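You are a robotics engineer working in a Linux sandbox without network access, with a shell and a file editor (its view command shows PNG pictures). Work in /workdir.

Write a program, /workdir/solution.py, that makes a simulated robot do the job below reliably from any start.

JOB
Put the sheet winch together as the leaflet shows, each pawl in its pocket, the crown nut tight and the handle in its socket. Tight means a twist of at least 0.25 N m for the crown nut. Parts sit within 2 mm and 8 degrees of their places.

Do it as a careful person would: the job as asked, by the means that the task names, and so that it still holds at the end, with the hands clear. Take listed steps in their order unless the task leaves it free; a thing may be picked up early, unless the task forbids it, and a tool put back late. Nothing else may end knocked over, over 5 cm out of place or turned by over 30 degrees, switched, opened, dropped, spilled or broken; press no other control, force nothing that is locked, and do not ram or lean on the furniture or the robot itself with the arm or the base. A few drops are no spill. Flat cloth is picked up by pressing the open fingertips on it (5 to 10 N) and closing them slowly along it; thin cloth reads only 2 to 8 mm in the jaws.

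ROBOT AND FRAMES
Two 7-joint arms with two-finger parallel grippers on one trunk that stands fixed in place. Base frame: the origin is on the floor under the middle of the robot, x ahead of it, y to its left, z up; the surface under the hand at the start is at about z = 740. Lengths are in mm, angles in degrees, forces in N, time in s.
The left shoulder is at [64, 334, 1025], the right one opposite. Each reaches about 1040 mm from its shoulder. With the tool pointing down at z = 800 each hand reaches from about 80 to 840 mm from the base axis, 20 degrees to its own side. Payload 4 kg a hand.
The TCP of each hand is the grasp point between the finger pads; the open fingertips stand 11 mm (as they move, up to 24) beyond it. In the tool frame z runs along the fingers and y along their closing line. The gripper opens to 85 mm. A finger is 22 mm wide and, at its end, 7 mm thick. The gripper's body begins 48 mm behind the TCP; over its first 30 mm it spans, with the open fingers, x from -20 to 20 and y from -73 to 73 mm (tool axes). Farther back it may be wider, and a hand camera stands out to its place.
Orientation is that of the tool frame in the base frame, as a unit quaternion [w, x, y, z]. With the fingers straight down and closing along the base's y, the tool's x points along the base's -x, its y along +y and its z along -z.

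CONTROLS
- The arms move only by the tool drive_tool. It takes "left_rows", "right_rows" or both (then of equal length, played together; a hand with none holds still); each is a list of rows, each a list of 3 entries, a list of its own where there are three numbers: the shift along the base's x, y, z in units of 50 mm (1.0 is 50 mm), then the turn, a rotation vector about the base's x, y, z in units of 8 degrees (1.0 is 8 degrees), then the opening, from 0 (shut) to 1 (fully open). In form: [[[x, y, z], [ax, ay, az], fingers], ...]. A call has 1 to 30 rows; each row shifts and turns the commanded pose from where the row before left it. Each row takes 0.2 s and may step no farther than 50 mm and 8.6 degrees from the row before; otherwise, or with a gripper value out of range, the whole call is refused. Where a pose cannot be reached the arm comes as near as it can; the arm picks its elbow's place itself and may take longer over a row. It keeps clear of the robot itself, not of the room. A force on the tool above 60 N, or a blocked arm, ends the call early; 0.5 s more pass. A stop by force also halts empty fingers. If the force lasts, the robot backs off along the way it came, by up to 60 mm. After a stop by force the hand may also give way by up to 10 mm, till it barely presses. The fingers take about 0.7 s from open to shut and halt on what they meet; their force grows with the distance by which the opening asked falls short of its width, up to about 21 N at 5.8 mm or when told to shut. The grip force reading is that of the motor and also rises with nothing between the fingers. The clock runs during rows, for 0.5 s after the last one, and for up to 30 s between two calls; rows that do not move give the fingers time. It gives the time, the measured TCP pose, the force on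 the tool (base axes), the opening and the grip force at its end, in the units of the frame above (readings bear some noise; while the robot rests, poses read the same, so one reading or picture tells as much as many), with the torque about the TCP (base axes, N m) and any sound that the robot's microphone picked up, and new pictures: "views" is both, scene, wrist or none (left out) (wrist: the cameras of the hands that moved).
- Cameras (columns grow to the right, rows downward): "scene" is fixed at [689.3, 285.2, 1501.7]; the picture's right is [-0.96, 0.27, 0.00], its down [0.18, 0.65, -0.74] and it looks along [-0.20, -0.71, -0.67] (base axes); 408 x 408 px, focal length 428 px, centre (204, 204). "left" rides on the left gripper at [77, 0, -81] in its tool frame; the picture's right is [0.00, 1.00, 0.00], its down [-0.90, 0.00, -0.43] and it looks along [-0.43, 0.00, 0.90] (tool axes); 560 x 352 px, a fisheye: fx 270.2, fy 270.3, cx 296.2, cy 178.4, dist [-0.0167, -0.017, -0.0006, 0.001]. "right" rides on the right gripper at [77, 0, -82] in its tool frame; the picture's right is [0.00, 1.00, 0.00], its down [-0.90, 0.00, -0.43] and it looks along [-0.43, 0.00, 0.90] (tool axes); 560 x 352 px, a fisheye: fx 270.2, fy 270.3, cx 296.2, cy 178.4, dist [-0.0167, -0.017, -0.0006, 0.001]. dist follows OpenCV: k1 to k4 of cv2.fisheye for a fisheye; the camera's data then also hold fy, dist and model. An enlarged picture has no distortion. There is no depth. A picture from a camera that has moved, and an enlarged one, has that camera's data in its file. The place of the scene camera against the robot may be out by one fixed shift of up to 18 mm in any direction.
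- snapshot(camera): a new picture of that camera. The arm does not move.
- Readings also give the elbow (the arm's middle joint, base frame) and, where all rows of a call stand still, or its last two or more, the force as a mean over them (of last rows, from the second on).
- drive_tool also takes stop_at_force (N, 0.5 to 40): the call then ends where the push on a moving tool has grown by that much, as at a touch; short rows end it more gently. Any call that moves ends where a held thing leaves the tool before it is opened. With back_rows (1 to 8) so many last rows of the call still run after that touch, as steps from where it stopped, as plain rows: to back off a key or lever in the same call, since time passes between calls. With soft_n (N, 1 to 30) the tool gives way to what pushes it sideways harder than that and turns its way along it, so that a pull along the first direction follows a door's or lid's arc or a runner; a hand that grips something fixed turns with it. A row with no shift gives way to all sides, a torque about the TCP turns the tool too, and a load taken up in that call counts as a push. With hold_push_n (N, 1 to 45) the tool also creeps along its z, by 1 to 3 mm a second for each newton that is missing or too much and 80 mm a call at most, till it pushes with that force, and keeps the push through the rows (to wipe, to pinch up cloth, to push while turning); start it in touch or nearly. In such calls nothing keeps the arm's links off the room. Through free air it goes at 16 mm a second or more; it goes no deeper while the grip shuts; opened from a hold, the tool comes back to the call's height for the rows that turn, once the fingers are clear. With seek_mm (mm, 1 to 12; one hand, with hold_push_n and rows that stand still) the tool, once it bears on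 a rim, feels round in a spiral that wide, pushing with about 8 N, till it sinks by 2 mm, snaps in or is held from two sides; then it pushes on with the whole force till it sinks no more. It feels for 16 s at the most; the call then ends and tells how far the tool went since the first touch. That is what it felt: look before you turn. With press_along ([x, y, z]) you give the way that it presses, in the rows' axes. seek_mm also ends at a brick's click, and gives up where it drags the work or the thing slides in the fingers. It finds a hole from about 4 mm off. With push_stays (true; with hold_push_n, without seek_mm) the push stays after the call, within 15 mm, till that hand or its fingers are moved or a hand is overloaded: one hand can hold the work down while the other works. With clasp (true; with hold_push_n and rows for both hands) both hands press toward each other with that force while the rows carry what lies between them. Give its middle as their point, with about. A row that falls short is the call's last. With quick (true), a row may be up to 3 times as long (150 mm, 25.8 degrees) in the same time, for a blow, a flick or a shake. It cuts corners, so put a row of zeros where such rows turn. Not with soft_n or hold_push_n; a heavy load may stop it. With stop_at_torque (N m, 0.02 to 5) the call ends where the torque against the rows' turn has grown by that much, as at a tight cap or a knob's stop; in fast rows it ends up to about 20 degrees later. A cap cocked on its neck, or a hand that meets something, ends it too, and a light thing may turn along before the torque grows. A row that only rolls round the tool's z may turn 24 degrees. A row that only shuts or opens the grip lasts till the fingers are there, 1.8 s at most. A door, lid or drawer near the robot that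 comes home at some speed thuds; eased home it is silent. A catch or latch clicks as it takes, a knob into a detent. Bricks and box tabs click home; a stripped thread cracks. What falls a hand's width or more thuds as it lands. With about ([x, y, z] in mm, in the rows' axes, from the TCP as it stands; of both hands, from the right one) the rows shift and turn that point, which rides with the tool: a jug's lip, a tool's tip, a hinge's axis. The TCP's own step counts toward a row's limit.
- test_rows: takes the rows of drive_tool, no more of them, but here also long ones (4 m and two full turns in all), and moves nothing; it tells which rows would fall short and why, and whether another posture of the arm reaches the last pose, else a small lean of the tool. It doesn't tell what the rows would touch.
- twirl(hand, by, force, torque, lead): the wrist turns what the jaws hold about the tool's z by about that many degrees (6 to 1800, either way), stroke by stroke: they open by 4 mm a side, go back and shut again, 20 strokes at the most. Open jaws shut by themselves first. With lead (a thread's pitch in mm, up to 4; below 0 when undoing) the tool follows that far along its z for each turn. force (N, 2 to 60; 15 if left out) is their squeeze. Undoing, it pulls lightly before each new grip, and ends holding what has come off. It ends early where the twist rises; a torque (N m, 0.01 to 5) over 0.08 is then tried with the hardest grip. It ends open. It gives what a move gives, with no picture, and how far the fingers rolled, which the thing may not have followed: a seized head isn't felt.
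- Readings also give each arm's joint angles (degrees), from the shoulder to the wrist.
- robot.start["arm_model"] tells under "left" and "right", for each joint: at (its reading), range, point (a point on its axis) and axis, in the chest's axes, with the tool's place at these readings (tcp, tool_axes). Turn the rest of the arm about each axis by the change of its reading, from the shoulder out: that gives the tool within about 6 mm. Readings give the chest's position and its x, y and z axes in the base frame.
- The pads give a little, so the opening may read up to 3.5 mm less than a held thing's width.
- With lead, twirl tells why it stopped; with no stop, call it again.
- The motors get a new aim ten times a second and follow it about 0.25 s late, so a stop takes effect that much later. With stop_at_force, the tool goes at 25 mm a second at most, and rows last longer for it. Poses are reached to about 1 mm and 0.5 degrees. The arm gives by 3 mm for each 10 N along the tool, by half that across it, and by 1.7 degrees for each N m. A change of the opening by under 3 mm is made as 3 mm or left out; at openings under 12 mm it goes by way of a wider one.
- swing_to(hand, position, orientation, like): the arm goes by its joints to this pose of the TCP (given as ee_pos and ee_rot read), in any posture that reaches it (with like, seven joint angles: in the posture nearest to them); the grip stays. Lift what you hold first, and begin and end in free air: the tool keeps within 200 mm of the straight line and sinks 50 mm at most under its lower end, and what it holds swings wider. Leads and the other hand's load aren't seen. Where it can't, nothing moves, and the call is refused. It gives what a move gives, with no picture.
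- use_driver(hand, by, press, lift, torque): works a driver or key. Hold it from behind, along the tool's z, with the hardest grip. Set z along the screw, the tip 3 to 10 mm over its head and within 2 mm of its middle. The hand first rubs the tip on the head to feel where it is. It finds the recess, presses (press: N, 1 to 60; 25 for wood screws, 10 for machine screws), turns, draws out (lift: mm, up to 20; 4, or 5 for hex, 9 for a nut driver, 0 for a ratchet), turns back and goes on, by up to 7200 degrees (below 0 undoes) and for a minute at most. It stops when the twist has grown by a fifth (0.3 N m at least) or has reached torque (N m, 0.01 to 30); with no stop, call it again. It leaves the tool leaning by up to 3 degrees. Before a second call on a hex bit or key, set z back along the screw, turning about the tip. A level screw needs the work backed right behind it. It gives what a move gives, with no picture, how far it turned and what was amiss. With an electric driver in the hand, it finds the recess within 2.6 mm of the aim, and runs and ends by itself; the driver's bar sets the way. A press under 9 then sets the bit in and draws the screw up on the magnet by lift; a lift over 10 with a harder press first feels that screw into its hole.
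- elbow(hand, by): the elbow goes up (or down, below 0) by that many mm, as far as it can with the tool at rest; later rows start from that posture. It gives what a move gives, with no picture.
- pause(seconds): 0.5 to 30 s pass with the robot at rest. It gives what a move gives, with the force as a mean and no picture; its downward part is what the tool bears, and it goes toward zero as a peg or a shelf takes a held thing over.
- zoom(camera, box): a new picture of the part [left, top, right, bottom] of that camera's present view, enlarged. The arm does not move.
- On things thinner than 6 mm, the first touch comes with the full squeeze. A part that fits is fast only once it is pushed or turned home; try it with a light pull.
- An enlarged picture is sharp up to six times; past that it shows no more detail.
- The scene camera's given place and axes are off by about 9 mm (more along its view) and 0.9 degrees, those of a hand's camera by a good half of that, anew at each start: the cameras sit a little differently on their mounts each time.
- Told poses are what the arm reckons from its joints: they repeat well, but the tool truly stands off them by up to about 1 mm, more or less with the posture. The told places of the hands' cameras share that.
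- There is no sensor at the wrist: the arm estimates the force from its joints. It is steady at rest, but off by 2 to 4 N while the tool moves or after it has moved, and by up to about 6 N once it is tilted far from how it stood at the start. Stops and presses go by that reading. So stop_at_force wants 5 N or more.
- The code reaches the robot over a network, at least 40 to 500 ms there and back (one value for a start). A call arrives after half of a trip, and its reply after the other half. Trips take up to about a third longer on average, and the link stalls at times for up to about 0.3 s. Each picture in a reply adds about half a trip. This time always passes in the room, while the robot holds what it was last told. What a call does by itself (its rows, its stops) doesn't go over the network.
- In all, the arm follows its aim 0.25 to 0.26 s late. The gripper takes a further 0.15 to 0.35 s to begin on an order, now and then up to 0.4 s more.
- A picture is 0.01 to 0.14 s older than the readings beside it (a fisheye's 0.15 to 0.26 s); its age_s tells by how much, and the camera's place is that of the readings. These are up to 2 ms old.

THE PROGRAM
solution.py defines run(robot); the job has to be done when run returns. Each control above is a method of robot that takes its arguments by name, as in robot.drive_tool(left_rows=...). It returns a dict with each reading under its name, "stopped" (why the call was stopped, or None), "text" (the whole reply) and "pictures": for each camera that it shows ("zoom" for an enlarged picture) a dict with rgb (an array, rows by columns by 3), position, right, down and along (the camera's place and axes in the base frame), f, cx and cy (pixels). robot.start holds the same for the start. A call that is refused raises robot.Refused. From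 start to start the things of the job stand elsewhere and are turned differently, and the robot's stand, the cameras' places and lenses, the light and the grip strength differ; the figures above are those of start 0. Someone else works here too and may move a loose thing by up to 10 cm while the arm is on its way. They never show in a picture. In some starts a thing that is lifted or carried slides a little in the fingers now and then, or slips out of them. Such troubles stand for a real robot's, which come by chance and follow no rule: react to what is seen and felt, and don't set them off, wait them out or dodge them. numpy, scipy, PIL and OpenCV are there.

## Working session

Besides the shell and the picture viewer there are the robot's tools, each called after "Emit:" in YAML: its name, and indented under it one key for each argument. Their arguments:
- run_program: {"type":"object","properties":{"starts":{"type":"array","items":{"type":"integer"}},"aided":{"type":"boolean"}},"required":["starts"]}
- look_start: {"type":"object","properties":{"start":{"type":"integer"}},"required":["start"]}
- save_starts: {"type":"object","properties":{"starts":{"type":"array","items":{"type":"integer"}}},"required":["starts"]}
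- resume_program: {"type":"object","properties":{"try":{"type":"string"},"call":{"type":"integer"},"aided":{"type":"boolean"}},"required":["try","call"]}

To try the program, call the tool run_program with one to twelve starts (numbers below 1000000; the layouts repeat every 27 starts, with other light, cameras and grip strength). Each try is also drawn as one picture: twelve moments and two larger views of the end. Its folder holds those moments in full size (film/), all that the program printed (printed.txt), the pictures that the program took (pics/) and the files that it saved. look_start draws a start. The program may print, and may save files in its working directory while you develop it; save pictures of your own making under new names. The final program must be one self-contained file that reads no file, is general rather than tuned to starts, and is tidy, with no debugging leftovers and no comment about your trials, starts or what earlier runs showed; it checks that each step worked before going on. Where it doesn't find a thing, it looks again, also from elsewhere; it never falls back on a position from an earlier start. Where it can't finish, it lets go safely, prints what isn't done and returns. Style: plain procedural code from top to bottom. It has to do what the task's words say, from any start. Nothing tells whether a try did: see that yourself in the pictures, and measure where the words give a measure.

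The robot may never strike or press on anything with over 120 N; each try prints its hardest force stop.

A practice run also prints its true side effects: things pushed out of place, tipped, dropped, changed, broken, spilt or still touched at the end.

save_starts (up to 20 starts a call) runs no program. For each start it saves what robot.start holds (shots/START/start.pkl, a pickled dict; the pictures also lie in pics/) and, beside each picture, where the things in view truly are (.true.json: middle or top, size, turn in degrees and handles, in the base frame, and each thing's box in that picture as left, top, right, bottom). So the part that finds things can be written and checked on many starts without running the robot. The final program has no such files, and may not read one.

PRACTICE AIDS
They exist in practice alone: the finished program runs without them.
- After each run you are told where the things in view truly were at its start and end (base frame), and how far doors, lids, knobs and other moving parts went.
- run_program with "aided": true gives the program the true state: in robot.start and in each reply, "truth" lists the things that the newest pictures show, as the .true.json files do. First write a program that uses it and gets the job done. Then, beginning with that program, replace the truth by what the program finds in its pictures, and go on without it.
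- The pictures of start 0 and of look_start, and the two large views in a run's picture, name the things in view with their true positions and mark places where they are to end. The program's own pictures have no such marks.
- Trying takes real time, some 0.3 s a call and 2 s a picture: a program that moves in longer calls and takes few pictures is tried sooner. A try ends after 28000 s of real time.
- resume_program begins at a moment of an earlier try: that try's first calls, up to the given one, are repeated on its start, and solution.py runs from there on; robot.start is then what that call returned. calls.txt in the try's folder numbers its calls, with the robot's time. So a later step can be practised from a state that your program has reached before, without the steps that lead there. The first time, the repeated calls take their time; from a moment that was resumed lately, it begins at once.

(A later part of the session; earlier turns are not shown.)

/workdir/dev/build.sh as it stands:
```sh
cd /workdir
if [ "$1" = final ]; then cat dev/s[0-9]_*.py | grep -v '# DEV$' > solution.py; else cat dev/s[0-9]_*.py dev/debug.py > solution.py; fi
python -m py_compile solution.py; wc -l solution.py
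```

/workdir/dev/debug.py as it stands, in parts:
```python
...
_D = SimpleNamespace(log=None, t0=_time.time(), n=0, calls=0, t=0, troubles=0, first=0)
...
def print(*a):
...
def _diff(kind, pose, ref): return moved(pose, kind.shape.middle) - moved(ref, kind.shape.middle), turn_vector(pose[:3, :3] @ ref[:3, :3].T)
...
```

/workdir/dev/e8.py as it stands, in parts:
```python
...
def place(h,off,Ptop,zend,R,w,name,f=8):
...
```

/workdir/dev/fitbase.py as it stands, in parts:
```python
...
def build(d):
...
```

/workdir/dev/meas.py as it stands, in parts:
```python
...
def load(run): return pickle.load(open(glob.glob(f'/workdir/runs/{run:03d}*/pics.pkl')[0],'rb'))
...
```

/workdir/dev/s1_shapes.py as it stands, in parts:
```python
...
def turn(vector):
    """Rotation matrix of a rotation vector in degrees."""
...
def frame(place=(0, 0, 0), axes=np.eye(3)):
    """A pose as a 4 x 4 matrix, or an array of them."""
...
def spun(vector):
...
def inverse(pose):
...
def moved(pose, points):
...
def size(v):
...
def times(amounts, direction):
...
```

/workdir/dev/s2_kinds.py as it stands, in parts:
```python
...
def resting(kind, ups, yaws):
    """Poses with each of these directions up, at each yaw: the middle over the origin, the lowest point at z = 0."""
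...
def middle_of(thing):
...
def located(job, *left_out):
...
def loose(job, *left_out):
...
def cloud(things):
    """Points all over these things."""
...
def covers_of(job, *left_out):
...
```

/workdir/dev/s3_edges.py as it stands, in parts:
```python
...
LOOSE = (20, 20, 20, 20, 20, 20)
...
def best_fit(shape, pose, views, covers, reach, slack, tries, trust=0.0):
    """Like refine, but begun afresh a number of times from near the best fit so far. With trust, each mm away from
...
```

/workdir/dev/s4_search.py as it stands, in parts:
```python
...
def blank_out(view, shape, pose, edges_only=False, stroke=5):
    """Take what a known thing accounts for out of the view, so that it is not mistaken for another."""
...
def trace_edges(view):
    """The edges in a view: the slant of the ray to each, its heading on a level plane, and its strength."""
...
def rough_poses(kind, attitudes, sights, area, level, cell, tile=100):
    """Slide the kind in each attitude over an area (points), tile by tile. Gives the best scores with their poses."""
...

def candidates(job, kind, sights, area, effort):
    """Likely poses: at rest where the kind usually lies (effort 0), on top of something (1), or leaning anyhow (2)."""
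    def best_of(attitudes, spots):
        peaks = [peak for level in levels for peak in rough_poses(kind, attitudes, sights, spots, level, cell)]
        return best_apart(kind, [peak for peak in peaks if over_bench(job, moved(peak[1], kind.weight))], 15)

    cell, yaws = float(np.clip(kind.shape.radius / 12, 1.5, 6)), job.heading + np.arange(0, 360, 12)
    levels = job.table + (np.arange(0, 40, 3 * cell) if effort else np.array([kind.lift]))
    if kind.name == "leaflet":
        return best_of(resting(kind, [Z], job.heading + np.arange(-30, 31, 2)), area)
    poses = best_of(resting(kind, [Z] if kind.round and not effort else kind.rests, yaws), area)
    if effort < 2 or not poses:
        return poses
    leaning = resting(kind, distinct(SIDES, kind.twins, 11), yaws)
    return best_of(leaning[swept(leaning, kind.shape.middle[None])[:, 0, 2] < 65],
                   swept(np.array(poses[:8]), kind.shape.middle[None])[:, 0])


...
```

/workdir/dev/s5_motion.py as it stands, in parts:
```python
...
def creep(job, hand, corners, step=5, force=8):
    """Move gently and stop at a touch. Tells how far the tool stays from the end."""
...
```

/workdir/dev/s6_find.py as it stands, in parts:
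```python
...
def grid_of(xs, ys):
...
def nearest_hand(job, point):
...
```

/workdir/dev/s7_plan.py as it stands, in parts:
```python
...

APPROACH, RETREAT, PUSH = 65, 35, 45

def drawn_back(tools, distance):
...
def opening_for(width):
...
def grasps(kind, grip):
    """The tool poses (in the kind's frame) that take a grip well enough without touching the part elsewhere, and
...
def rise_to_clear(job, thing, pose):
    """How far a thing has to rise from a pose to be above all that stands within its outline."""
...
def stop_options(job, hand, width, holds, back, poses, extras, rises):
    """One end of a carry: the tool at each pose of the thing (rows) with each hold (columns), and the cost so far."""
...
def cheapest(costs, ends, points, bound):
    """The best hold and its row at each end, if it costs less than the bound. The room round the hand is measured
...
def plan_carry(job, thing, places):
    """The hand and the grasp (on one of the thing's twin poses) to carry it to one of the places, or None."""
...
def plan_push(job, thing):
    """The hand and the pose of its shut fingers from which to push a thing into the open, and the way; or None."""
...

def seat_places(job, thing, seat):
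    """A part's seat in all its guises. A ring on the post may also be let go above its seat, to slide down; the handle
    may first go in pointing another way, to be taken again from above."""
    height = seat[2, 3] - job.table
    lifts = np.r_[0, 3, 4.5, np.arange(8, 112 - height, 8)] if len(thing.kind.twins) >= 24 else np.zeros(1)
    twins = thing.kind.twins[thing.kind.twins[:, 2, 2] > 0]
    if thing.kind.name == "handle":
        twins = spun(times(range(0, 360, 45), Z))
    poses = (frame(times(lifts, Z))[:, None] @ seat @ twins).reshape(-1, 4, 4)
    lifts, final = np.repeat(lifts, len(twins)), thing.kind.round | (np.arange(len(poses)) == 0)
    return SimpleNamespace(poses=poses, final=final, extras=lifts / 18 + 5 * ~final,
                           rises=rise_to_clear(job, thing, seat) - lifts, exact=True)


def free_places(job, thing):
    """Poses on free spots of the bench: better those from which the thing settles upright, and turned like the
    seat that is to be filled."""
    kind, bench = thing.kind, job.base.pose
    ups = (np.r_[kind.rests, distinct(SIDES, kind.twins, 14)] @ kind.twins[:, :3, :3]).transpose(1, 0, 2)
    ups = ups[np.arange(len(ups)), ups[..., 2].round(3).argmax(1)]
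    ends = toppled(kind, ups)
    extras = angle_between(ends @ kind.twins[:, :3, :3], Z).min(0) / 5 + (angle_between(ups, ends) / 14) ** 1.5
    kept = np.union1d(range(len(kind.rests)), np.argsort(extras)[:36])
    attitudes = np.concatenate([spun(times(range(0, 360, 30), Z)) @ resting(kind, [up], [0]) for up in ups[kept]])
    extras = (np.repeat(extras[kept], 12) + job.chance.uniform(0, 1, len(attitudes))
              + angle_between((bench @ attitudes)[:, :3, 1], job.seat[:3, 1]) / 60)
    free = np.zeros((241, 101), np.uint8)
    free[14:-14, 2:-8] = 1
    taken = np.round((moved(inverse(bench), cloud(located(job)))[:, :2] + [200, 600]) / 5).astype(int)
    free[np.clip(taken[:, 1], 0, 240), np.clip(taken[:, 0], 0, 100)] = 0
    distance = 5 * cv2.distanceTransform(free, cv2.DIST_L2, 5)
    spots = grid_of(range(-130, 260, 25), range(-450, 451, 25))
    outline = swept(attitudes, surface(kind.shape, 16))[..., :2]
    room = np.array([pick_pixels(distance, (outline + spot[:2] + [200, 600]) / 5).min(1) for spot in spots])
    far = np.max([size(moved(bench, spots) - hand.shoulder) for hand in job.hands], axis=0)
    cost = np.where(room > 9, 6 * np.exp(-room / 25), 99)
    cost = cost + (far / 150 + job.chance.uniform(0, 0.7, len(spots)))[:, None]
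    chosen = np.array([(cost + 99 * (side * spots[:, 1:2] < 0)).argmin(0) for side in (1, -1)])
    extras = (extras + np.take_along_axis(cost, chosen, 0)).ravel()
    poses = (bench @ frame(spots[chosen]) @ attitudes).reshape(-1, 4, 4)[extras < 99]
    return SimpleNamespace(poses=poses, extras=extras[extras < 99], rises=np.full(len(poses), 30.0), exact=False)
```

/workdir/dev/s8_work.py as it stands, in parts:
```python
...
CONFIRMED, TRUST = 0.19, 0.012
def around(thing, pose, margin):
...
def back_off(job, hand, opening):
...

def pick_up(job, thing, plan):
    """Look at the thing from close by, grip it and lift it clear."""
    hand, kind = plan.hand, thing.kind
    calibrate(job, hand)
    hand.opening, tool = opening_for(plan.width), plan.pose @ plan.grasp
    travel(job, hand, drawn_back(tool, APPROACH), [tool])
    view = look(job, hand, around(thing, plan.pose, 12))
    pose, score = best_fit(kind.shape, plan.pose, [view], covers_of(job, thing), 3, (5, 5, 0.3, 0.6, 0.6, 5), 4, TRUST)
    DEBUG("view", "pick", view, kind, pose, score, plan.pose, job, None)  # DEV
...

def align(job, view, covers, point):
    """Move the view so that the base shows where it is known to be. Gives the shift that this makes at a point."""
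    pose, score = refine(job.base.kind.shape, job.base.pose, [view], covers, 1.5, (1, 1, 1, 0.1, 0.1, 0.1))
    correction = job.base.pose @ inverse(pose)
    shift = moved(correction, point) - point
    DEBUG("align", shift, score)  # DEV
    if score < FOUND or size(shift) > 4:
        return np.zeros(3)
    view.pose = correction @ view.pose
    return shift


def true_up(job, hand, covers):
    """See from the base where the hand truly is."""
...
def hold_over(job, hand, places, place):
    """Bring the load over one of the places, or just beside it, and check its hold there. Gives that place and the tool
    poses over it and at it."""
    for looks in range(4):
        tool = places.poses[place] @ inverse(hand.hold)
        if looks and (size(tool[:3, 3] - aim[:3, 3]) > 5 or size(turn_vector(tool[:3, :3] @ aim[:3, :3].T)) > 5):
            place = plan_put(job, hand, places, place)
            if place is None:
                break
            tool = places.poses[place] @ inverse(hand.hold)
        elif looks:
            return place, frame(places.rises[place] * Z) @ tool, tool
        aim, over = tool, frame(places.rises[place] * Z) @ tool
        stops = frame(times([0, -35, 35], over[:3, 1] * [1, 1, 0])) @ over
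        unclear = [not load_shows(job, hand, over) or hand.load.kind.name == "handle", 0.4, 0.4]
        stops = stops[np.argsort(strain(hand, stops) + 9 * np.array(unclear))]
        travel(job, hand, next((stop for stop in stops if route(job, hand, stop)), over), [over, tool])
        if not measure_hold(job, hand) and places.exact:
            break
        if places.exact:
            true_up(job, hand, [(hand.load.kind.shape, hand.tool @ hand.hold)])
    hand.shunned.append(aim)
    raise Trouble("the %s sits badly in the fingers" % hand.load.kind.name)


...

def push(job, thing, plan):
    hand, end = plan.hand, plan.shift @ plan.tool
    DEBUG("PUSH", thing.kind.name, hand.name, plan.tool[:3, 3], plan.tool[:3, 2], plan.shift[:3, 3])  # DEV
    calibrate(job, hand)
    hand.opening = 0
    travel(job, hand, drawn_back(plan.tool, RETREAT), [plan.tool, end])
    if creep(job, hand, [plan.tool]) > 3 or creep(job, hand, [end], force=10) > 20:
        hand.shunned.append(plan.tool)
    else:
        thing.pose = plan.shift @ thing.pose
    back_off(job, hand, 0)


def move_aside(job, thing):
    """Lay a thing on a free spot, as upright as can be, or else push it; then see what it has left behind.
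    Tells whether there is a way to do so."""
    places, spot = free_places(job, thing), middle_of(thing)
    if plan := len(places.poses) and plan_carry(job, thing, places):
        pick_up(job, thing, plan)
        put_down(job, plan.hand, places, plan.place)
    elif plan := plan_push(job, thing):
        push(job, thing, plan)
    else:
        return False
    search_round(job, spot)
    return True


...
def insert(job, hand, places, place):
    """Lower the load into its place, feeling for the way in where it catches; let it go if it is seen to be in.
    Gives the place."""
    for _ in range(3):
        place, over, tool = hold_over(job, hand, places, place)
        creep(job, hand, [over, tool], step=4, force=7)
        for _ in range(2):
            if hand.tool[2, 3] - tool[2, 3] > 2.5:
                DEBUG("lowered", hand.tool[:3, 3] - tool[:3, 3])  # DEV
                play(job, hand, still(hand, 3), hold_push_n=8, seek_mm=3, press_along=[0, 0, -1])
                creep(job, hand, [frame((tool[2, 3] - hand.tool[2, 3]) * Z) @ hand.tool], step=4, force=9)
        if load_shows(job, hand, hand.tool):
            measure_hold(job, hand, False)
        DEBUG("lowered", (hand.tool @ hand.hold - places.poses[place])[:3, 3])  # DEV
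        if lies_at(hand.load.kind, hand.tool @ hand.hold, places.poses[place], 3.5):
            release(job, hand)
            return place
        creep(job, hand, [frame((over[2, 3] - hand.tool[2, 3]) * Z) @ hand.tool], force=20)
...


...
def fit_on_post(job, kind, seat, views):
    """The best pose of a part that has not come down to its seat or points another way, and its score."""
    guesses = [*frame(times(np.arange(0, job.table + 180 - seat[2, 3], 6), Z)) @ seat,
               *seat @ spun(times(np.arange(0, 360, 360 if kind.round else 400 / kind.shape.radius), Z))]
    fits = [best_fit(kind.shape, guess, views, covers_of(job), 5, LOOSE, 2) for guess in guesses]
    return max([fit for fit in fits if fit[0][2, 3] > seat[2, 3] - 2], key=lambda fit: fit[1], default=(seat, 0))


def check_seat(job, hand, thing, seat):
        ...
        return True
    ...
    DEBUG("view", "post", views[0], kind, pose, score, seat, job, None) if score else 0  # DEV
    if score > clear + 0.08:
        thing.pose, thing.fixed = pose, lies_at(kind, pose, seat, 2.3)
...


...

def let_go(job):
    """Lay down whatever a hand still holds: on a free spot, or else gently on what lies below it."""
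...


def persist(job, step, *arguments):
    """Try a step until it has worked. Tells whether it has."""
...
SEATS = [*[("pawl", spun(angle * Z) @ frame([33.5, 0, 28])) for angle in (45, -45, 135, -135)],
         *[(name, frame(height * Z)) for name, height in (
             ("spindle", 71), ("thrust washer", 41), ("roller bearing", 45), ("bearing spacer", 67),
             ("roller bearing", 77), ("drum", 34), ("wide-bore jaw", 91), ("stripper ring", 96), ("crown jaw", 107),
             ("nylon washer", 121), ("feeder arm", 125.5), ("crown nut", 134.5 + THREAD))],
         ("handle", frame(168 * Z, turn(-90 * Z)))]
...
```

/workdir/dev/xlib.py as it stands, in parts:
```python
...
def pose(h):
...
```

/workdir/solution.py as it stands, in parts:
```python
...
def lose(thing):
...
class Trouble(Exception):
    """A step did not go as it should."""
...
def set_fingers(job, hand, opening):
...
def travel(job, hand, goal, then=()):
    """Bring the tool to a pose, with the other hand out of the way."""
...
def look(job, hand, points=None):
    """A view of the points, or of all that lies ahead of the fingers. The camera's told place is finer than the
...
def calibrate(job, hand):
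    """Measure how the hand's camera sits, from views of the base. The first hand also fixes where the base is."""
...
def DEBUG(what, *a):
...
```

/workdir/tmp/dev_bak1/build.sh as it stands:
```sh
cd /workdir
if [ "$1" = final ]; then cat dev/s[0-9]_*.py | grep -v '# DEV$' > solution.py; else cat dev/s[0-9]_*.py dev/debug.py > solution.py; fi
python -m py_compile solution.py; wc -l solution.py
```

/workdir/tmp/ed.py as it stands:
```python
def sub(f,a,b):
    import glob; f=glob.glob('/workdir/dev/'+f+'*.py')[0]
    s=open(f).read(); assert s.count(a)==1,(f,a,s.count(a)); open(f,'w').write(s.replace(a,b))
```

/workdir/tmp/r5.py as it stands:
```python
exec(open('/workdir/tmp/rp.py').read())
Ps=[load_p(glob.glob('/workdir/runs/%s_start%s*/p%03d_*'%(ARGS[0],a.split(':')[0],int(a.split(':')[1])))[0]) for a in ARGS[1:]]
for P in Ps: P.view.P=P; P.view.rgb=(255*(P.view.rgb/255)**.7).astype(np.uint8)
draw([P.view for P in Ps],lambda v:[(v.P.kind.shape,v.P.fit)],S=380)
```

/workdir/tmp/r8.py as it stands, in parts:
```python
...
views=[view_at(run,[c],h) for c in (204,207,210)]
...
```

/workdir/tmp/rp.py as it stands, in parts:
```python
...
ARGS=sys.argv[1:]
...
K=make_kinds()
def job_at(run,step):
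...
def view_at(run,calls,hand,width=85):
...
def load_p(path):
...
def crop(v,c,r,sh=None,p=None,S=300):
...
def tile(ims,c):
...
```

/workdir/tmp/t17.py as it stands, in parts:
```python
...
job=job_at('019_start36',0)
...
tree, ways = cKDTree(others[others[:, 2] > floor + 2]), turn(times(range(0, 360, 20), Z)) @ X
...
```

```bash
cd /workdir && export OMP_NUM_THREADS=1 && cat > tmp/r10.py <<'EOF'
exec(open('/workdir/tmp/r8.py').read())
true=pickle.load(open('/workdir/tmp/cocked.pkl','rb'))
V=views[:2]+[view_at(run,[c],h) for c in (213,216)]
tile([crop(v,moved(job.seat,7*Z),24,S=300) for v in V]+[crop(v,moved(job.seat,7*Z),24,k.shape,true,S=300) for v in V],4)
print(inverse(job.seat)@true, moved(inverse(job.seat)@true,k.hull).min(0))
EOF
python tmp/r10.py | tail -n +12
```

```text
[[ 0.5  0.1  0.9 -4.6]
 [-0.1  1.  -0.1  1. ]
 [-0.9 -0.1  0.5  5. ]
 [ 0.   0.   0.   1. ]] [ -7.7 -11.1   0.4]
```

View /workdir/tmp/m.png

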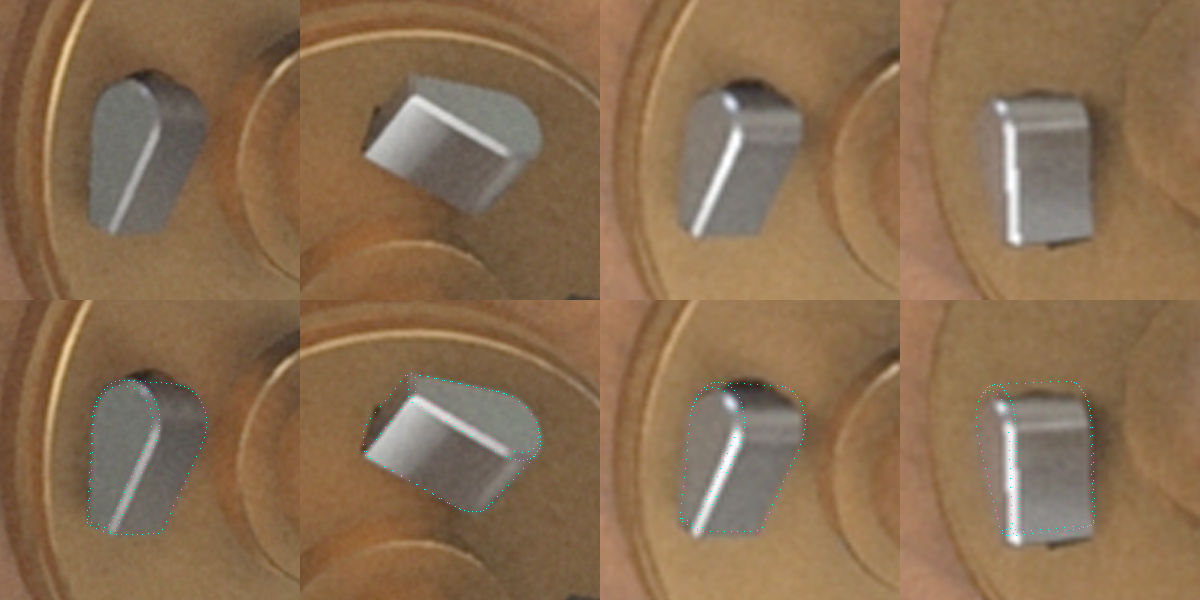

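```bash
cd /workdir && export OMP_NUM_THREADS=1 && cat > tmp/e.py <<'EOF'
exec(open('/workdir/tmp/ed.py').read())
sub('s8','''    """The best pose of a part that has not come down to its seat or points another way, and its score."""
    guesses = [*frame(times(np.arange(0, job.table + 180 - seat[2, 3], 6), Z)) @ seat,
               *seat @ spun(times(np.arange(0, 360, 360 if kind.round else 400 / kind.shape.radius), Z))]
    fits = [best_fit(kind.shape, guess, views, covers_of(job), 5, LOOSE, 2) for guess in guesses]
    return max([fit for fit in fits if fit[0][2, 3] > seat[2, 3] - 2], key=lambda fit: fit[1], default=(seat, 0))
''','''    """The best pose, and its score, of a part that has not come down to its seat or points another way, or of a pawl
    that lies anyhow among the pockets."""
    if kind.name == "pawl":
        for view, thing in itertools.product(views, located(job, job.base)):
            blank_out(view, thing.kind.shape, thing.pose, stroke=3)
        area = moved(job.base.pose, grid_of((-45, 0, 45), (-45, 0, 45)))
        guesses = candidates(job, kind, [(view, trace_edges(view)) for view in views], area, 2, (28, 30.5, 33))
    else:
        guesses = [*frame(times(np.arange(0, job.table + 180 - seat[2, 3], 6), Z)) @ seat,
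                   *seat @ spun(times(np.arange(0, 360, 360 if kind.round else 400 / kind.shape.radius), Z))]
    fits = [best_fit(kind.shape, guess, views, covers_of(job), min(kind.shape.radius / 6, 5), LOOSE, 2)
            for guess in guesses]
    lowest = moved(seat, kind.shape.middle)[2] - 2
    return max([fit for fit in fits if moved(fit[0], kind.shape.middle)[2] > lowest],
               key=lambda fit: fit[1], default=(seat, 0))
''')
sub('s4','''def candidates(job, kind, sights, area, effort):
    """Likely poses: at rest where the kind usually lies (effort 0), on top of something (1), or leaning anyhow (2)."""
    def best_of(attitudes, spots):
        peaks = [peak for level in levels for peak in rough_poses(kind, attitudes, sights, spots, level, cell)]
''','''def candidates(job, kind, sights, area, effort, heights=()):
    """Likely poses: at rest where the kind usually lies (effort 0), on top of something (1), or leaning anyhow (2).
    Heights over the bench may be given."""
    def best_of(attitudes, spots):
        peaks = [peak for level in levels for peak in rough_poses(kind, attitudes, sights, spots, level, cell)]
''')
sub('s4','''    levels = job.table + (np.arange(0, 40, 3 * cell) if effort else np.array([kind.lift]))
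''','''    levels = job.table + np.array(heights or (np.arange(0, 40, 3 * cell) if effort else [kind.lift]))
''')
EOF
python tmp/e.py; cat > tmp/r11.py <<'EOF'
exec(open('/workdir/tmp/rp.py').read()); import re
k=K['pawl']; _D.log=open('/dev/null','w')
def trial(run,step,last,seated):
    job=job_at(run,step); h=nearest_hand(job,moved(job.base.pose,80*Z))
    z=[int(l.split()[0]) for l in open(f'/workdir/runs/{run}/calls.txt') if 'zoom' in l]; z=[c for c in z if c<=last][-3:]
    views=[view_at(run,[c],h) for c in z]
    for v in views: align(job,v,covers_of(job,job.base)+[(k.shape,job.seat)],job.seat[:3,3])
    if seated: next(t for t in loose(job) if t.kind is k).pose=job.seat
    t0=time.time(); p,s=fit_on_post(job,k,job.seat,views); print(run,step,'blanked' if seated else 'there','%.2f'%s,*_diff(k,p,job.seat),'%ds'%(time.time()-t0),flush=True)
trial('033_start171',2,210,False)
n=0
for f in sorted(glob.glob('/workdir/runs/0[23]*/log.txt'))[::-1]:
    L=open(f).read().split('\n'); step=None
    for i,l in enumerate(L):
        if 'STEP' in l: step=int(l.split()[4])
        if 'seat pawl' in l and 'align' in L[i-1] and 'align' in L[i-2] and float(l.split()[6])>.27 and n<9 and step==1:
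            n+=1; [trial(f.split('/')[-2],step,int(l.split()[1][1:]),b) for b in (True,False)]
EOF
timeout 570 python tmp/r11.py
```

```text
033_start171 2 there 0.46 [-1.7  1.2  0.9] [-44.6 -44.2  -8.9] 10s
033_start198 1 blanked 0.25 [-48.9  46.4  -0.9] [  51.4   -2.3 -166.6] 7s
033_start198 1 there 0.34 [ 0.3 -0.5  0.1] [-3.8 -3.5  0.2] 9s
033_start171 1 blanked 0.19 [-55.1  45.9   7.2] [  51.2    6.4 -165.1] 9s
033_start171 1 there 0.41 [ 0.9  0.4 -0.1] [ 1.8 -0.5 -1.5] 9s
027_start128 1 blanked 0.21 [-47.7  -1.    0.2] [ 19.4 -53.1 -92.1] 6s
027_start128 1 there 0.47 [0.6 0.1 0. ] [-0.1 -1.1  0.2] 10s
027_start107 1 blanked 0.17 [-54.8  46.1   7.3] [  49.1    5.2 -165.5] 11s
027_start107 1 there 0.36 [-0.1 -0.4 -0. ] [-0.9 -0.8  0.2] 9s
027_start106 1 blanked 0.17 [-57.5   1.5   6.9] [ 10.3   0.4 -88.1] 9s
027_start106 1 there 0.35 [-0.4 -0.3  0.3] [-3.2 -2.3 -1. ] 13s
027_start105 1 blanked 0.21 [-48.1  45.    0.2] [-99.3  90.8 -68.6] 7s
027_start105 1 there 0.38 [-0.3 -0.3 -0. ] [-1.5 -2.2 -0.9] 9s
027_start104 1 blanked 0.21 [-48.   51.7   4.5] [  41.7  -40.1 -169.7] 9s
027_start104 1 there 0.48 [0.9 0.1 0.1] [-1.2 -0.9  0.5] 10s
027_start103 1 blanked 0.18 [-55.1  46.    7.3] [  49.7    8.5 -166.2] 11s
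027_start103 1 there 0.37 [ 0.3 -0.3 -0. ] [-1.   1.5  0.1] 9s
025_start94 1 blanked 0.21 [-36.3 -39.1   6.2] [ 33.4   9.8 -89.6] 8s
025_start94 1 there 0.49 [ 0.2 -0.1 -0.1] [ 0.3 -0.5 -0.1] 9s
```

```bash
cd /workdir && export OMP_NUM_THREADS=1 && cat > tmp/e.py <<'EOF'
exec(open('/workdir/tmp/ed.py').read())
sub('s8','''    fits = [best_fit(kind.shape, guess, views, covers_of(job), min(kind.shape.radius / 6, 5), LOOSE, 2)
            for guess in guesses]
    lowest = moved(seat, kind.shape.middle)[2] - 2
''','''    reach, lowest = 2.5 if kind.name == "pawl" else 5, moved(seat, kind.shape.middle)[2] - 2
    fits = [best_fit(kind.shape, guess, views, covers_of(job), reach, LOOSE, 2) for guess in guesses]
''')
sub('s8','    if score > clear + 0.08:','    if score > clear + (0.03 if kind.name == "pawl" else 0.08):')
EOF
python tmp/e.py; cat > tmp/t19.py <<'EOF'
"pawls dropped among the pockets"
exec(open('/workdir/tmp/rp.py').read()); _D.log=open('/dev/null','w'); k=K['pawl']; rng=np.random.default_rng(int(ARGS[0])); mid=frame(k.shape.middle); res={}
for n in range(int(ARGS[1])):
    step=n%4; case=('rolled','pitched','flange','plate')[n//4%4]; job=job_at('033_start198',step); t=next(t for t in loose(job) if t.kind is k); tree=cKDTree(cloud(located(job,t)))
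    if case=='rolled':
        a=rng.uniform(25,80)*rng.choice([-1,1]); p=mid@spun(a*Y)@inverse(mid); p=job.seat@frame([a/30,0,-moved(p,k.hull)[:,2].min()+abs(a)/60])@p
    elif case=='pitched':
        a=13*rng.choice([-1,1]); p=mid@spun(a*X)@inverse(mid); p=job.seat@frame([0,a/5,-moved(p,k.hull)[:,2].min()])@p
    else:
        while True:
            a=rng.integers(len(k.rests)); p=job.base.pose@spun(rng.uniform(0,360)*Z)@frame([rng.uniform(26,48),0,33] if case=='flange' else [rng.uniform(57,73),0,20])@spun(rng.uniform(0,360)*Z)@resting(k,[k.rests[a]],[0])[0]
            if tree.query(moved(p,k.skin)+2*Z)[0].min()>1.5: break
    t.pose=p@mid@frame(.4*rng.normal(size=3),turn(3*rng.normal(size=3)))@inverse(mid)
    r='seat' if plan_carry(job,t,seat_places(job,t,job.seat)) else 'aside' if plan_carry(job,t,free_places(job,t)) else 'push' if plan_push(job,t) else 'NONE'
    res.setdefault(case,[]).append(r)
    if r=='NONE': print(case,step,round(a),moved(inverse(job.base.pose),middle_of(t)),t.pose[2,:3],flush=True)
for c,r in res.items(): print(c,{x:r.count(x) for x in set(r)})
EOF
timeout 570 python tmp/t19.py 1 48 > tmp/o1.txt & timeout 570 python tmp/t19.py 2 48 > tmp/o2.txt; wait; cat tmp/o1.txt tmp/o2.txt
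```

```text
rolled 0 53 [25.2 25.2 37.8] [-0.8  0.   0.6]
rolled 1 55 [ 25.5 -24.8  37.7] [-0.8 -0.   0.6]
rolled 3 -79 [-21.9 -21.5  35.4] [ 1.  -0.   0.2]
pitched 1 -13 [ 21.8 -24.7  37.7] [ 0.  -0.3  1. ]
pitched 2 -13 [-22.2  25.1  37.7] [-0.  -0.2  1. ]
pitched 3 13 [-21.9 -25.7  37.9] [-0.1  0.2  1. ]
rolled 0 -29 [23.  23.7 37.8] [0.5 0.  0.9]
rolled 1 -54 [ 22.3 -22.2  38. ] [0.8 0.  0.5]
rolled 3 -42 [-22.1 -23.2  38. ] [0.7 0.1 0.7]
pitched 0 13 [21.4 25.9 37.7] [0.1 0.2 1. ]
pitched 1 13 [ 25.4 -21.7  37.9] [-0.   0.3  1. ]
pitched 2 13 [-27.   22.   37.3] [-0.   0.2  1. ]
rolled 0 34 [24.3 24.3 37.8] [-0.6 -0.   0.8]
rolled 1 -29 [ 23.6 -22.7  37.3] [0.4 0.  0.9]
rolled 2 -57 [-22.9  22.4  37.8] [ 0.8 -0.1  0.5]
pitched 0 13 [21.8 25.5 37.6] [-0.1  0.1  1. ]
pitched 1 -13 [ 21.7 -25.3  37.6] [ 0.1 -0.2  1. ]
pitched 2 -13 [-22.4  24.7  38.1] [-0.  -0.2  1. ]
rolled {'seat': 1, 'NONE': 9, 'aside': 2}
pitched {'seat': 3, 'NONE': 9}
flange {'seat': 1, 'push': 3, 'aside': 8}
plate {'push': 2, 'aside': 10}
rolled 0 -39 [22.7 22.  38.2] [0.6 0.  0.8]
rolled 1 -40 [ 23.3 -22.   37.5] [ 0.7 -0.   0.7]
rolled 2 60 [-25.2  24.4  37.6] [-0.9  0.   0.5]
rolled 3 68 [-25.1 -26.3  37.9] [-0.9 -0.1  0.5]
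pitched 0 13 [21.3 26.2 38.1] [-0.   0.2  1. ]
pitched 1 -13 [ 22.1 -25.8  37.7] [-0.1 -0.2  1. ]
rolled 1 -45 [ 22.9 -22.7  37.7] [ 0.7 -0.   0.7]
rolled 3 78 [-25.1 -26.3  36.7] [-1.   0.   0.3]
rolled 0 -52 [22.3 23.3 37.7] [0.7 0.1 0.7]
rolled 1 60 [ 25.8 -24.8  37. ] [-0.9 -0.   0.5]
rolled 2 -44 [-22.2  22.4  37.5] [0.8 0.1 0.7]
rolled 3 61 [-25.4 -25.5  37.7] [-0.9  0.   0.5]
pitched 0 13 [21.8 25.3 37.3] [0.  0.3 1. ]
pitched 1 -13 [ 22.4 -25.   37.7] [ 0.  -0.1  1. ]
rolled {'aside': 2, 'NONE': 10}
pitched {'seat': 7, 'aside': 1, 'NONE': 4}
flange {'push': 2, 'seat': 1, 'aside': 9}
plate {'push': 2, 'seat': 1, 'aside': 9}
```

```bash
cd /workdir && export OMP_NUM_THREADS=1 && cat dev/resume.py && cat > tmp/e.py <<'EOF'
exec(open('/workdir/tmp/ed.py').read())
sub('s7','''def free_places(job, thing):''','''def plan_lift_out(job, thing):
    """A pawl that lies cocked in the pocket is taken by its ends, as if it sat there. Gives that plan, or None."""
    if thing.kind.name != "pawl" or size(middle_of(thing) - moved(job.seat, thing.kind.shape.middle)) > 7:
        return None
    cocked, thing.pose = thing.pose, job.seat
    plan, thing.pose = plan_carry(job, thing, seat_places(job, thing, job.seat)), cocked
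    if plan:
        plan.pose, plan.grasp = cocked, inverse(cocked) @ plan.pose @ plan.grasp
    return plan


def free_places(job, thing):''')
sub('s8','''    elif plan := plan_push(job, thing):''','''    elif plan := plan_lift_out(job, thing):
        pick_up(job, thing, plan)
        let_go(job)
    elif plan := plan_push(job, thing):''')
sub('s8','''    """Lower the load into its place, feeling for the way in where it catches; let it go if it is seen to be in.
    Gives the place."""''','''    """Lower the load into its place, feeling for the way in where it catches; let it go if it is seen to be in.
    If it is not, a lost part of its kind may be there already, and is to be looked for. Gives the place."""''')
sub('s8','''            return place
        creep(job, hand, [frame((over''','''            return place
        for thing in job.things:
            if thing.pose is None and thing.kind is hand.load.kind and thing is not hand.load:
                thing.last = job.seat[:3, 3]
        creep(job, hand, [frame((over''')
EOF
python tmp/e.py; sed -i "s/else 'push' if/else 'lift' if plan_lift_out(job,t) else 'push' if/" tmp/t19.py; timeout 570 python tmp/t19.py 1 8 > tmp/o1.txt & timeout 570 python tmp/t19.py 2 8 > tmp/o2.txt; wait; cat tmp/o1.txt tmp/o2.txt
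```

```text
"python dev/resume.py RUN_start STEP : builds a solution.py that goes on from that step; prints the call number"
import sys,glob,base64,os,pickle,numpy as np
d=sorted(glob.glob('/workdir/runs/'+sys.argv[1]+'*'))[-1]; n=int(sys.argv[2]); os.system('sh /workdir/dev/build.sh')
c=int([l for l in open(d+'/log.txt') if ' STEP %d '%n in l][0].split()[1][1:])
s=pickle.load(open(d+'/job%02d.pkl'%n,'rb'))
for h in s['hands']: h.lens=dict(h.lens,rgb=np.zeros(h.lens['rgb'].shape[:2]+(0,)))
open('/workdir/solution.py','a').write('RESUME = (%d, %r, %d)\n'%(n,base64.b64encode(pickle.dumps(s)),c)); print(os.path.basename(d),'call',c)
rolled 0 53 [25.2 25.2 37.8] [-0.8  0.   0.6]
rolled {'NONE': 1, 'lift': 2, 'aside': 1}
pitched {'seat': 1, 'lift': 3}
rolled 0 -39 [22.7 22.  38.2] [0.6 0.  0.8]
pitched 0 13 [21.3 26.2 38.1] [-0.   0.2  1. ]
rolled {'NONE': 1, 'lift': 3}
pitched {'NONE': 1, 'seat': 2, 'lift': 1}
```

```bash
cd /workdir && export OMP_NUM_THREADS=1 && cat > tmp/e.py <<'EOF'
exec(open('/workdir/tmp/ed.py').read())
import re
f='/workdir/dev/s7_plan.py'; s=open(f).read(); a=s.index('def plan_lift_out'); b=s.index('def free_places'); s=s[:a]+s[b:]
s=s.replace('def seat_places(','''def plan_lift_out(job, thing):
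    """For a pawl that lies cocked in the pocket: the hand and its pose to take it as if it sat there; or None."""
    if thing.kind.name == "pawl" and size(middle_of(thing) - moved(job.seat, thing.kind.shape.middle)) < 7:
        grip = thing.kind.grips[0]
        holds, costs = grasps(thing.kind, grip)
        for hand in sorted(job.hands, key=lambda hand: size(hand.shoulder - middle_of(thing))):
            end = stop_options(job, hand, grip.width, holds, LINE_UP, job.seat[None], 0, 25)
            found = cheapest(costs, [end], cloud(located(job, thing)), np.inf)
            if found:
                return SimpleNamespace(hand=hand, tool=end.tools[0, found[1]], width=grip.width)
    return None


def seat_places(''').replace('APPROACH, RETREAT, PUSH = 65, 35, 45','APPROACH, LINE_UP, RETREAT, PUSH = 65, 45, 35, 45'); open(f,'w').write(s)
f='/workdir/dev/s8_work.py'; s=open(f).read(); a=s.index('def pick_up'); b=s.index('def align')
s=s[:a]+'''def missed(hand, thing, tool):
    """Remember that the thing was not to be had there, and not in that way."""
    lose(thing)
    hand.shunned.append(tool)
    thing.kind.misses.append(thing.last)


def grip_and_lift(job, hand, thing, tool, width):
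    if creep(job, hand, [drawn_back(tool, LINE_UP), tool], force=10) < 3:
        set_fingers(job, hand, 0)
    DEBUG("grip", hand.width, width, hand.tool[:3, 3] - tool[:3, 3])  # DEV
    if not -4 < hand.width - width < 2:
        missed(hand, thing, tool)
        back_off(job, hand, opening_for(width))
        raise Trouble("the %s was not gripped" % thing.kind.name)
    rise = rise_to_clear(job, thing, thing.pose)
    hand.load, hand.hold, hand.grip_width = thing, inverse(hand.tool) @ thing.pose, width
    lose(thing)
    if creep(job, hand, [frame(rise * Z) @ hand.tool], force=18) > 5:
        creep(job, hand, [tool])
        hand.load = None
        hand.shunned.append(tool)
        back_off(job, hand, opening_for(width))
        raise Trouble("the %s does not come up" % thing.kind.name)


def pick_up(job, thing, plan):
    """Look at the thing from close by, grip it and lift it clear."""
    hand, kind = plan.hand, thing.kind
    calibrate(job, hand)
    hand.opening, tool = opening_for(plan.width), plan.pose @ plan.grasp
    travel(job, hand, drawn_back(tool, APPROACH), [tool])
    view = look(job, hand, around(thing, plan.pose, 12))
    pose, score = best_fit(kind.shape, plan.pose, [view], covers_of(job, thing), 3, (5, 5, 0.3, 0.6, 0.6, 5), 4, TRUST)
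    DEBUG("view", "pick", view, kind, pose, score, plan.pose, job, None)  # DEV
    if score < CONFIRMED:
        missed(hand, thing, tool)
        raise Trouble("the %s is not where it was" % kind.name)
    thing.pose = pose
    grip_and_lift(job, hand, thing, pose @ plan.grasp, plan.width)


'''+s[b:]; open(f,'w').write(s)
sub('s8','''        pick_up(job, thing, plan)
        let_go(job)
''','''        lift_out(job, thing, plan)
''')
sub('s8','''def push(job, thing, plan):''','''def lift_out(job, thing, plan):
    hand = plan.hand
    calibrate(job, hand)
    hand.opening = opening_for(plan.width)
    travel(job, hand, drawn_back(plan.tool, LINE_UP), [plan.tool])
    true_up(job, hand, [])
    grip_and_lift(job, hand, thing, plan.tool, plan.width)
    let_go(job)


def push(job, thing, plan):''')
s=open(f).read(); a=s.index('def let_go'); b=s.index('def persist'); lg=s[a:b]; s=s[:a]+s[b:]; s=s.replace('def lift_out(',lg+'def lift_out('); open(f,'w').write(s)
EOF
python tmp/e.py; timeout 570 python tmp/t19.py 1 8 > tmp/o1.txt & timeout 570 python tmp/t19.py 2 8 > tmp/o2.txt; wait; cat tmp/o1.txt tmp/o2.txt
cat > tmp/res2.py <<'EOF'
import sys,base64,os,pickle,numpy as np
d='/workdir/runs/033_start171'; c=int(sys.argv[1]); os.system('sh /workdir/dev/build.sh')
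s=pickle.load(open(d+'/job02.pkl','rb'))
for h in s['hands']: h.lens=dict(h.lens,rgb=np.zeros(h.lens['rgb'].shape[:2]+(0,)))
near=lambda p:min((i for i,t in enumerate(s['things']) if t[0]=='pawl'),key=lambda i:np.linalg.norm(s['things'][i][1][:2,3]-p))
i,j=near([591,133]),near([680,208]); s['things'][i]=('pawl',None,np.array([624.6,-5,772]) if c==201 else None,False)
s['hands'][1].offset=s['hands'][1].offset+[0,-1.3,-.2]
if c==201: s['hands'][1].opening=0
else: s['things'][j]=('pawl',None,np.array([500,-170,747.]),False)
open('/workdir/solution.py','a').write('RESUME = (2, %r, %d)\ndel SEATS[4:]\n'%(base64.b64encode(pickle.dumps(s)),c))
EOF
python tmp/res2.py 201
```

```text
rolled {'lift': 3, 'aside': 1}
pitched {'lift': 3, 'seat': 1}
rolled {'lift': 4}
pitched {'lift': 2, 'seat': 2}
1964 solution.py
```

Emit:
resume_program:
  try: "033_start171"
  call: 201

```text
start 171: the program ran to its end; ended at 692 s after 152 calls; force stops 0; side effects: none; picture: runs/034_start171/film.png
truly, at the start (base frame, mm): pawl middle [543.0, -92.0, 747.0], turned 109.0 degrees; pawl middle [591.0, 133.0, 747.0], turned -58.0 degrees; pawl middle [683.0, 208.0, 747.0], turned -70.0 degrees; pawl middle [672.0, 141.0, 747.0], turned 140.0 degrees; winch spindle middle [770.0, -180.0, 796.0], turned -90.0 degrees; thrust washer middle [763.0, 332.0, 759.0], turned -87.0 degrees; roller bearing middle [854.0, -20.0, 751.0], turned -144.0 degrees; bearing spacer middle [616.0, 304.0, 745.0], turned -58.0 degrees; roller bearing middle [540.0, 248.0, 751.0], turned -160.0 degrees; winch drum middle [939.0, 284.0, 768.0], turned 54.0 degrees; wide-bore jaw middle [524.0, -18.0, 748.0], turned -111.0 degrees; stripper ring middle [559.0, -260.0, 745.0],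 turned -144.0 degrees; crown jaw middle [672.0, -148.0, 747.0], turned -69.0 degrees; nylon washer middle [766.0, 245.0, 759.0], turned -90.0 degrees; feeder arm middle [727.0, -26.0, 755.0], turned 22.0 degrees; winch handle middle [765.0, -373.0, 758.0], turned 51.0 degrees
truly, at the end (base frame, mm): pawl middle [675.0, -53.0, 776.0], turned -45.0 degrees; pawl middle [627.0, -54.0, 776.0], turned -135.0 degrees; pawl middle [626.0, -6.0, 776.0], turned 135.0 degrees; pawl middle [673.0, -6.0, 776.0], turned 45.0 degrees; winch spindle middle [770.0, -180.0, 796.0], turned -90.0 degrees; thrust washer middle [763.0, 332.0, 759.0], turned -87.0 degrees; roller bearing middle [854.0, -20.0, 751.0], turned -144.0 degrees; bearing spacer middle [616.0, 304.0, 745.0], turned -58.0 degrees; roller bearing middle [540.0, 248.0, 751.0], turned -160.0 degrees; winch drum middle [939.0, 284.0, 768.0], turned 54.0 degrees; wide-bore jaw middle [524.0, -18.0, 748.0], turned -111.0 degrees; stripper ring middle [559.0, -260.0, 745.0], turned -144.0 degrees; crown jaw middle [672.0, -148.0, 747.0], turned -69.0 degrees; nylon washer middle [766.0, 245.0, 759.0], turned -90.0 degrees; feeder arm middle [524.0, 105.0, 745.0], turned 8.0 degrees; winch handle middle [765.0, -373.0, 758.0], turned 51.0 degrees
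Trying again: the pawl was not gripped
The winch is together.
```

```bash
cd /workdir && grep -v 'review [^p]\|align' runs/034_start171/log.txt | cut -c6-170 | head -50
```

```text
c201 t0 STEP 2 pawl 118
c210 t394 v001 seat pawl 0.16 [-1.2  0.6  0.2] [ 1.1 -3.1 -3.3]
c210 t394 v002 post pawl 0.34 [-1.7  1.2  1.1] [-45.6 -44.2  -8.8]
c210 t394 NO PLAN pawl True
c210 t394 NO PLAN pawl True
c210 t394 NO PLAN pawl False
c215 t416 grip 23.2 23.0 [-0.3  0.2 -0. ]
c219 t424 v003 held pawl 0.35 [ 0.4  0.1 -0. ] [-0.2 -1.3  0.2]
c221 t428 call drive_tool stopped in row 13 (right hand): the force on the tool changed by as much as was asked; the commanded pose now lies on the row's line, as fa
c232 t447 review pawl [ 545.8 -228.7  758. ] up [-0.5  0.   0.9] 0.07 0
c232 t447 found pawl [ 534.5 -219.5  744.5] up [ 1.  -0.2  0. ] 0.39 0
c241 t460 plan pawl left cost 4.68 w 23.0 lean 0 0 hold [ 4.   0.  24.2] at [681.6 206.6 771.7] to [624.6  -5.  767.9] [0. 0. 1.]
c246 t470 v004 pick pawl 0.51 [1.6 0.2 0. ] [ 0.1 -0.  -3.6]
c248 t477 grip 22.8 23.0 [ 1.1  0.1 -0.4]
c253 t489 v005 held pawl 0.61 [-1.9 -0.5 -0.8] [ 0.4 -0.  -0.3]
c256 t495 lowered [0.3 0.9 0.5]
c259 t499 v006 seat pawl 0.0 [0. 0. 0.] [0. 0. 0.]
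c260 t501 call elbow None
c269 t519 call elbow None
c272 t525 v007 seat pawl 0.36 [ 0.3  0.4 -0.1] [0.2 0.5 0.2]
c272 t525 STEP 3 pawl 431
c272 t525 NO PLAN pawl True
c272 t525 ASIDE pawl right cost 15.55 w 23.0 lean 1 61 hold [-7.   0.  21.2] at [ 539.4 -224.4  765.7] to [540.9 124.4 743. ] [ 0.4 -0.2  0.9]
c275 t530 v008 pick pawl 0.4 [ 0.8  0.7 -0. ] [-0.  -0.  -1.5]
c276 t534 call drive_tool stopped in row 19 (right hand): the force on the tool changed by as much as was asked; the commanded pose now lies on the row's line, as fa
c276 t534 grip 32.3 23.0 [0.5 0.2 7.4]
c278 t538 PRINT Trying again: the pawl was not gripped
c287 t550 found pawl [ 534.8 -218.9  744.7] up [ 1.  -0.2 -0. ] 0.37 0
c287 t550 NO PLAN pawl True
c287 t550 ASIDE pawl right cost 15.06 w 23.0 lean 1 61 hold [-7.  -0.  21.2] at [ 529.5 -214.4  766. ] to [515.   23.1 742.4] [-0.5 -0.1  0.9]
c290 t558 v009 pick pawl 0.4 [ 0.1 -1.1  0. ] [0.  0.1 0.7]
c292 t565 grip 22.4 23.0 [ 0.8 -0.4  0.6]
c297 t579 v010 held pawl 0.4 [ 0.   0.6 -0.2] [-0.   0.   0.3]
c298 t579 v011 slid pawl 0.43 [ 0.1  0.5 -0.5] [ 0.6 -0.6  0.6]
c299 t583 call drive_tool stopped in row 13 (right hand): the force on the tool changed by as much as was asked; the commanded pose now lies on the row's line, as fa
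c302 t589 call elbow None
c305 t602 call swing_to None
c314 t616 review pawl [515.3  16.8 760.1] up [-0.4 -0.6  0.7] 0.1 0
c314 t616 found pawl [514.8  28.  747.2] up [ 0. -0.  1.] 0.42 0
c317 t627 call swing_to None
c321 t633 call elbow None
c327 t642 plan pawl right cost 4.33 w 23.0 lean 0 0 hold [ 4.   0.  24.2] at [515.   24.  771.4] to [624.8 -52.4 767.9] [ 0. -0.  1.]
c330 t648 v012 pick pawl 0.6 [-1.3 -1.4  0. ] [ 0.1 -0.   0.1]
c332 t654 grip 22.8 23.0 [ 0.1 -0.2  0.4]
c334 t658 call elbow None
c337 t663 v013 held pawl 0.45 [-0.5  0.6  0.7] [-0.2  0.1  0.4]
c339 t668 lowered [-0.4 -0.2  0.3]
c342 t673 v014 seat pawl 0.0 [0. 0. 0.] [0. 0. 0.]
c351 t687 v015 seat pawl 0.37 [-0.2 -0.2  0.1] [-1.3  0.9 -0.6]
c353 t692 PRINT The winch is together.
```

```bash
cd /workdir && export OMP_NUM_THREADS=1 && python tmp/r5.py 034 171:8 171:9; grep -h 'c276' runs/034_start171/log.txt | cut -c1-400; cat > tmp/r12.py <<'EOF'
exec(open('/workdir/tmp/rp.py').read())
for n in (8,9):
    d=load_p('/workdir/runs/034_start171/p%03d_pick.pkl'%n); print(d.tool[:3,3],d.tool[:3,0].round(2).tolist(),d.tool[:3,2].round(2).tolist()); print([(k,moved(inverse(d.tool@frame(65*Z)),moved(p,K[k].shape.middle))) for k,p in d.things if size(p[:3,3]-d.fit[:3,3])<130])
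EOF
python tmp/r12.py
```

```text
 381 c276 t534 call drive_tool stopped in row 19 (right hand): the force on the tool changed by as much as was asked; the commanded pose now lies on the row's line, as far along as the tool got
 381 c276 t534 grip 32.3 23.0 [0.5 0.2 7.4]
[ 537.9 -225.1  830.5] [0.75, -0.66, 0.0] [0.02, 0.01, -1.0]
[('pawl', array([-6.6, -0.2, 20.9]))]
[ 527.9 -214.8  830.7] [-0.72, 0.69, 0.01] [0.0, 0.01, -1.0]
[('pawl', array([-8.3,  1.2, 20.9]))]
```

View /workdir/tmp/m.png

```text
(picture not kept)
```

```bash
cd /workdir && grep -h 'stripper' runs/033_start171/log.txt runs/034_start171/log.txt | cut -c1-120 | head; for f in runs/02[1257]_*/log.txt runs/033*/log.txt; do n=$(awk '/STEP 0/{exit} / found /' $f | wc -l); [ $n != 18 ] && echo "$f $n missing: $(for k in leaflet spindle thrust spacer drum wide stripper 'crown jaw' nylon feeder 'crown nut' handle; do awk '/STEP 0/{exit} / found /' $f | grep -q "$k" || echo -n "$k, "; done) pawls $(awk '/STEP 0/{exit} / found pawl/' $f | wc -l) bearings $(awk '/STEP 0/{exit} / found roller/' $f | wc -l)"; done; ls -d runs/02[1257]_* runs/033* | wc -l
```

```text
 119 c98 t96 found stripper ring [ 556.6 -257.6  745. ] up [-0. -0.  1.] 0.57 0
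 608 c264 t539 review stripper ring [ 556.8 -258.   744.9] up [-0. -0.  1.] 0.42 0
 684 c330 t590 review stripper ring [ 556.4 -258.3  745.1] up [-0.  0.  1.] 0.54 0
1064 c384 t812 review stripper ring [ 556.8 -258.3  745. ] up [-0. -0.  1.] 0.48 0
1316 c437 t1013 review stripper ring [ 556.7 -258.3  744.7] up [-0.  0.  1.] 0.48 0
1567 c488 t1226 review stripper ring [ 556.8 -258.1  744.7] up [-0.  0.  1.] 0.47 0
1683 c554 t1294 review stripper ring [ 556.5 -258.2  744.8] up [-0. -0.  1.] 0.61 0
2080 c607 t1515 review stripper ring [ 556.6 -258.5  744.6] up [-0. -0.  1.] 0.47 0
2370 c662 t1734 review stripper ring [ 556.5 -258.5  744.7] up [ 0. -0.  1.] 0.44 0
2603 c713 t1951 review stripper ring [ 556.5 -258.4  744.9] up [-0. -0.  1.] 0.48 0
runs/021_start57/log.txt 17 missing:  pawls 3 bearings 2
runs/022_start96/log.txt 17 missing:  pawls 3 bearings 2
runs/025_start94/log.txt 17 missing: handle,  pawls 4 bearings 2
runs/027_start104/log.txt 17 missing: leaflet,  pawls 4 bearings 2
runs/027_start107/log.txt 17 missing: leaflet,  pawls 4 bearings 2
runs/033_start171/log.txt 17 missing:  pawls 3 bearings 2
26
```

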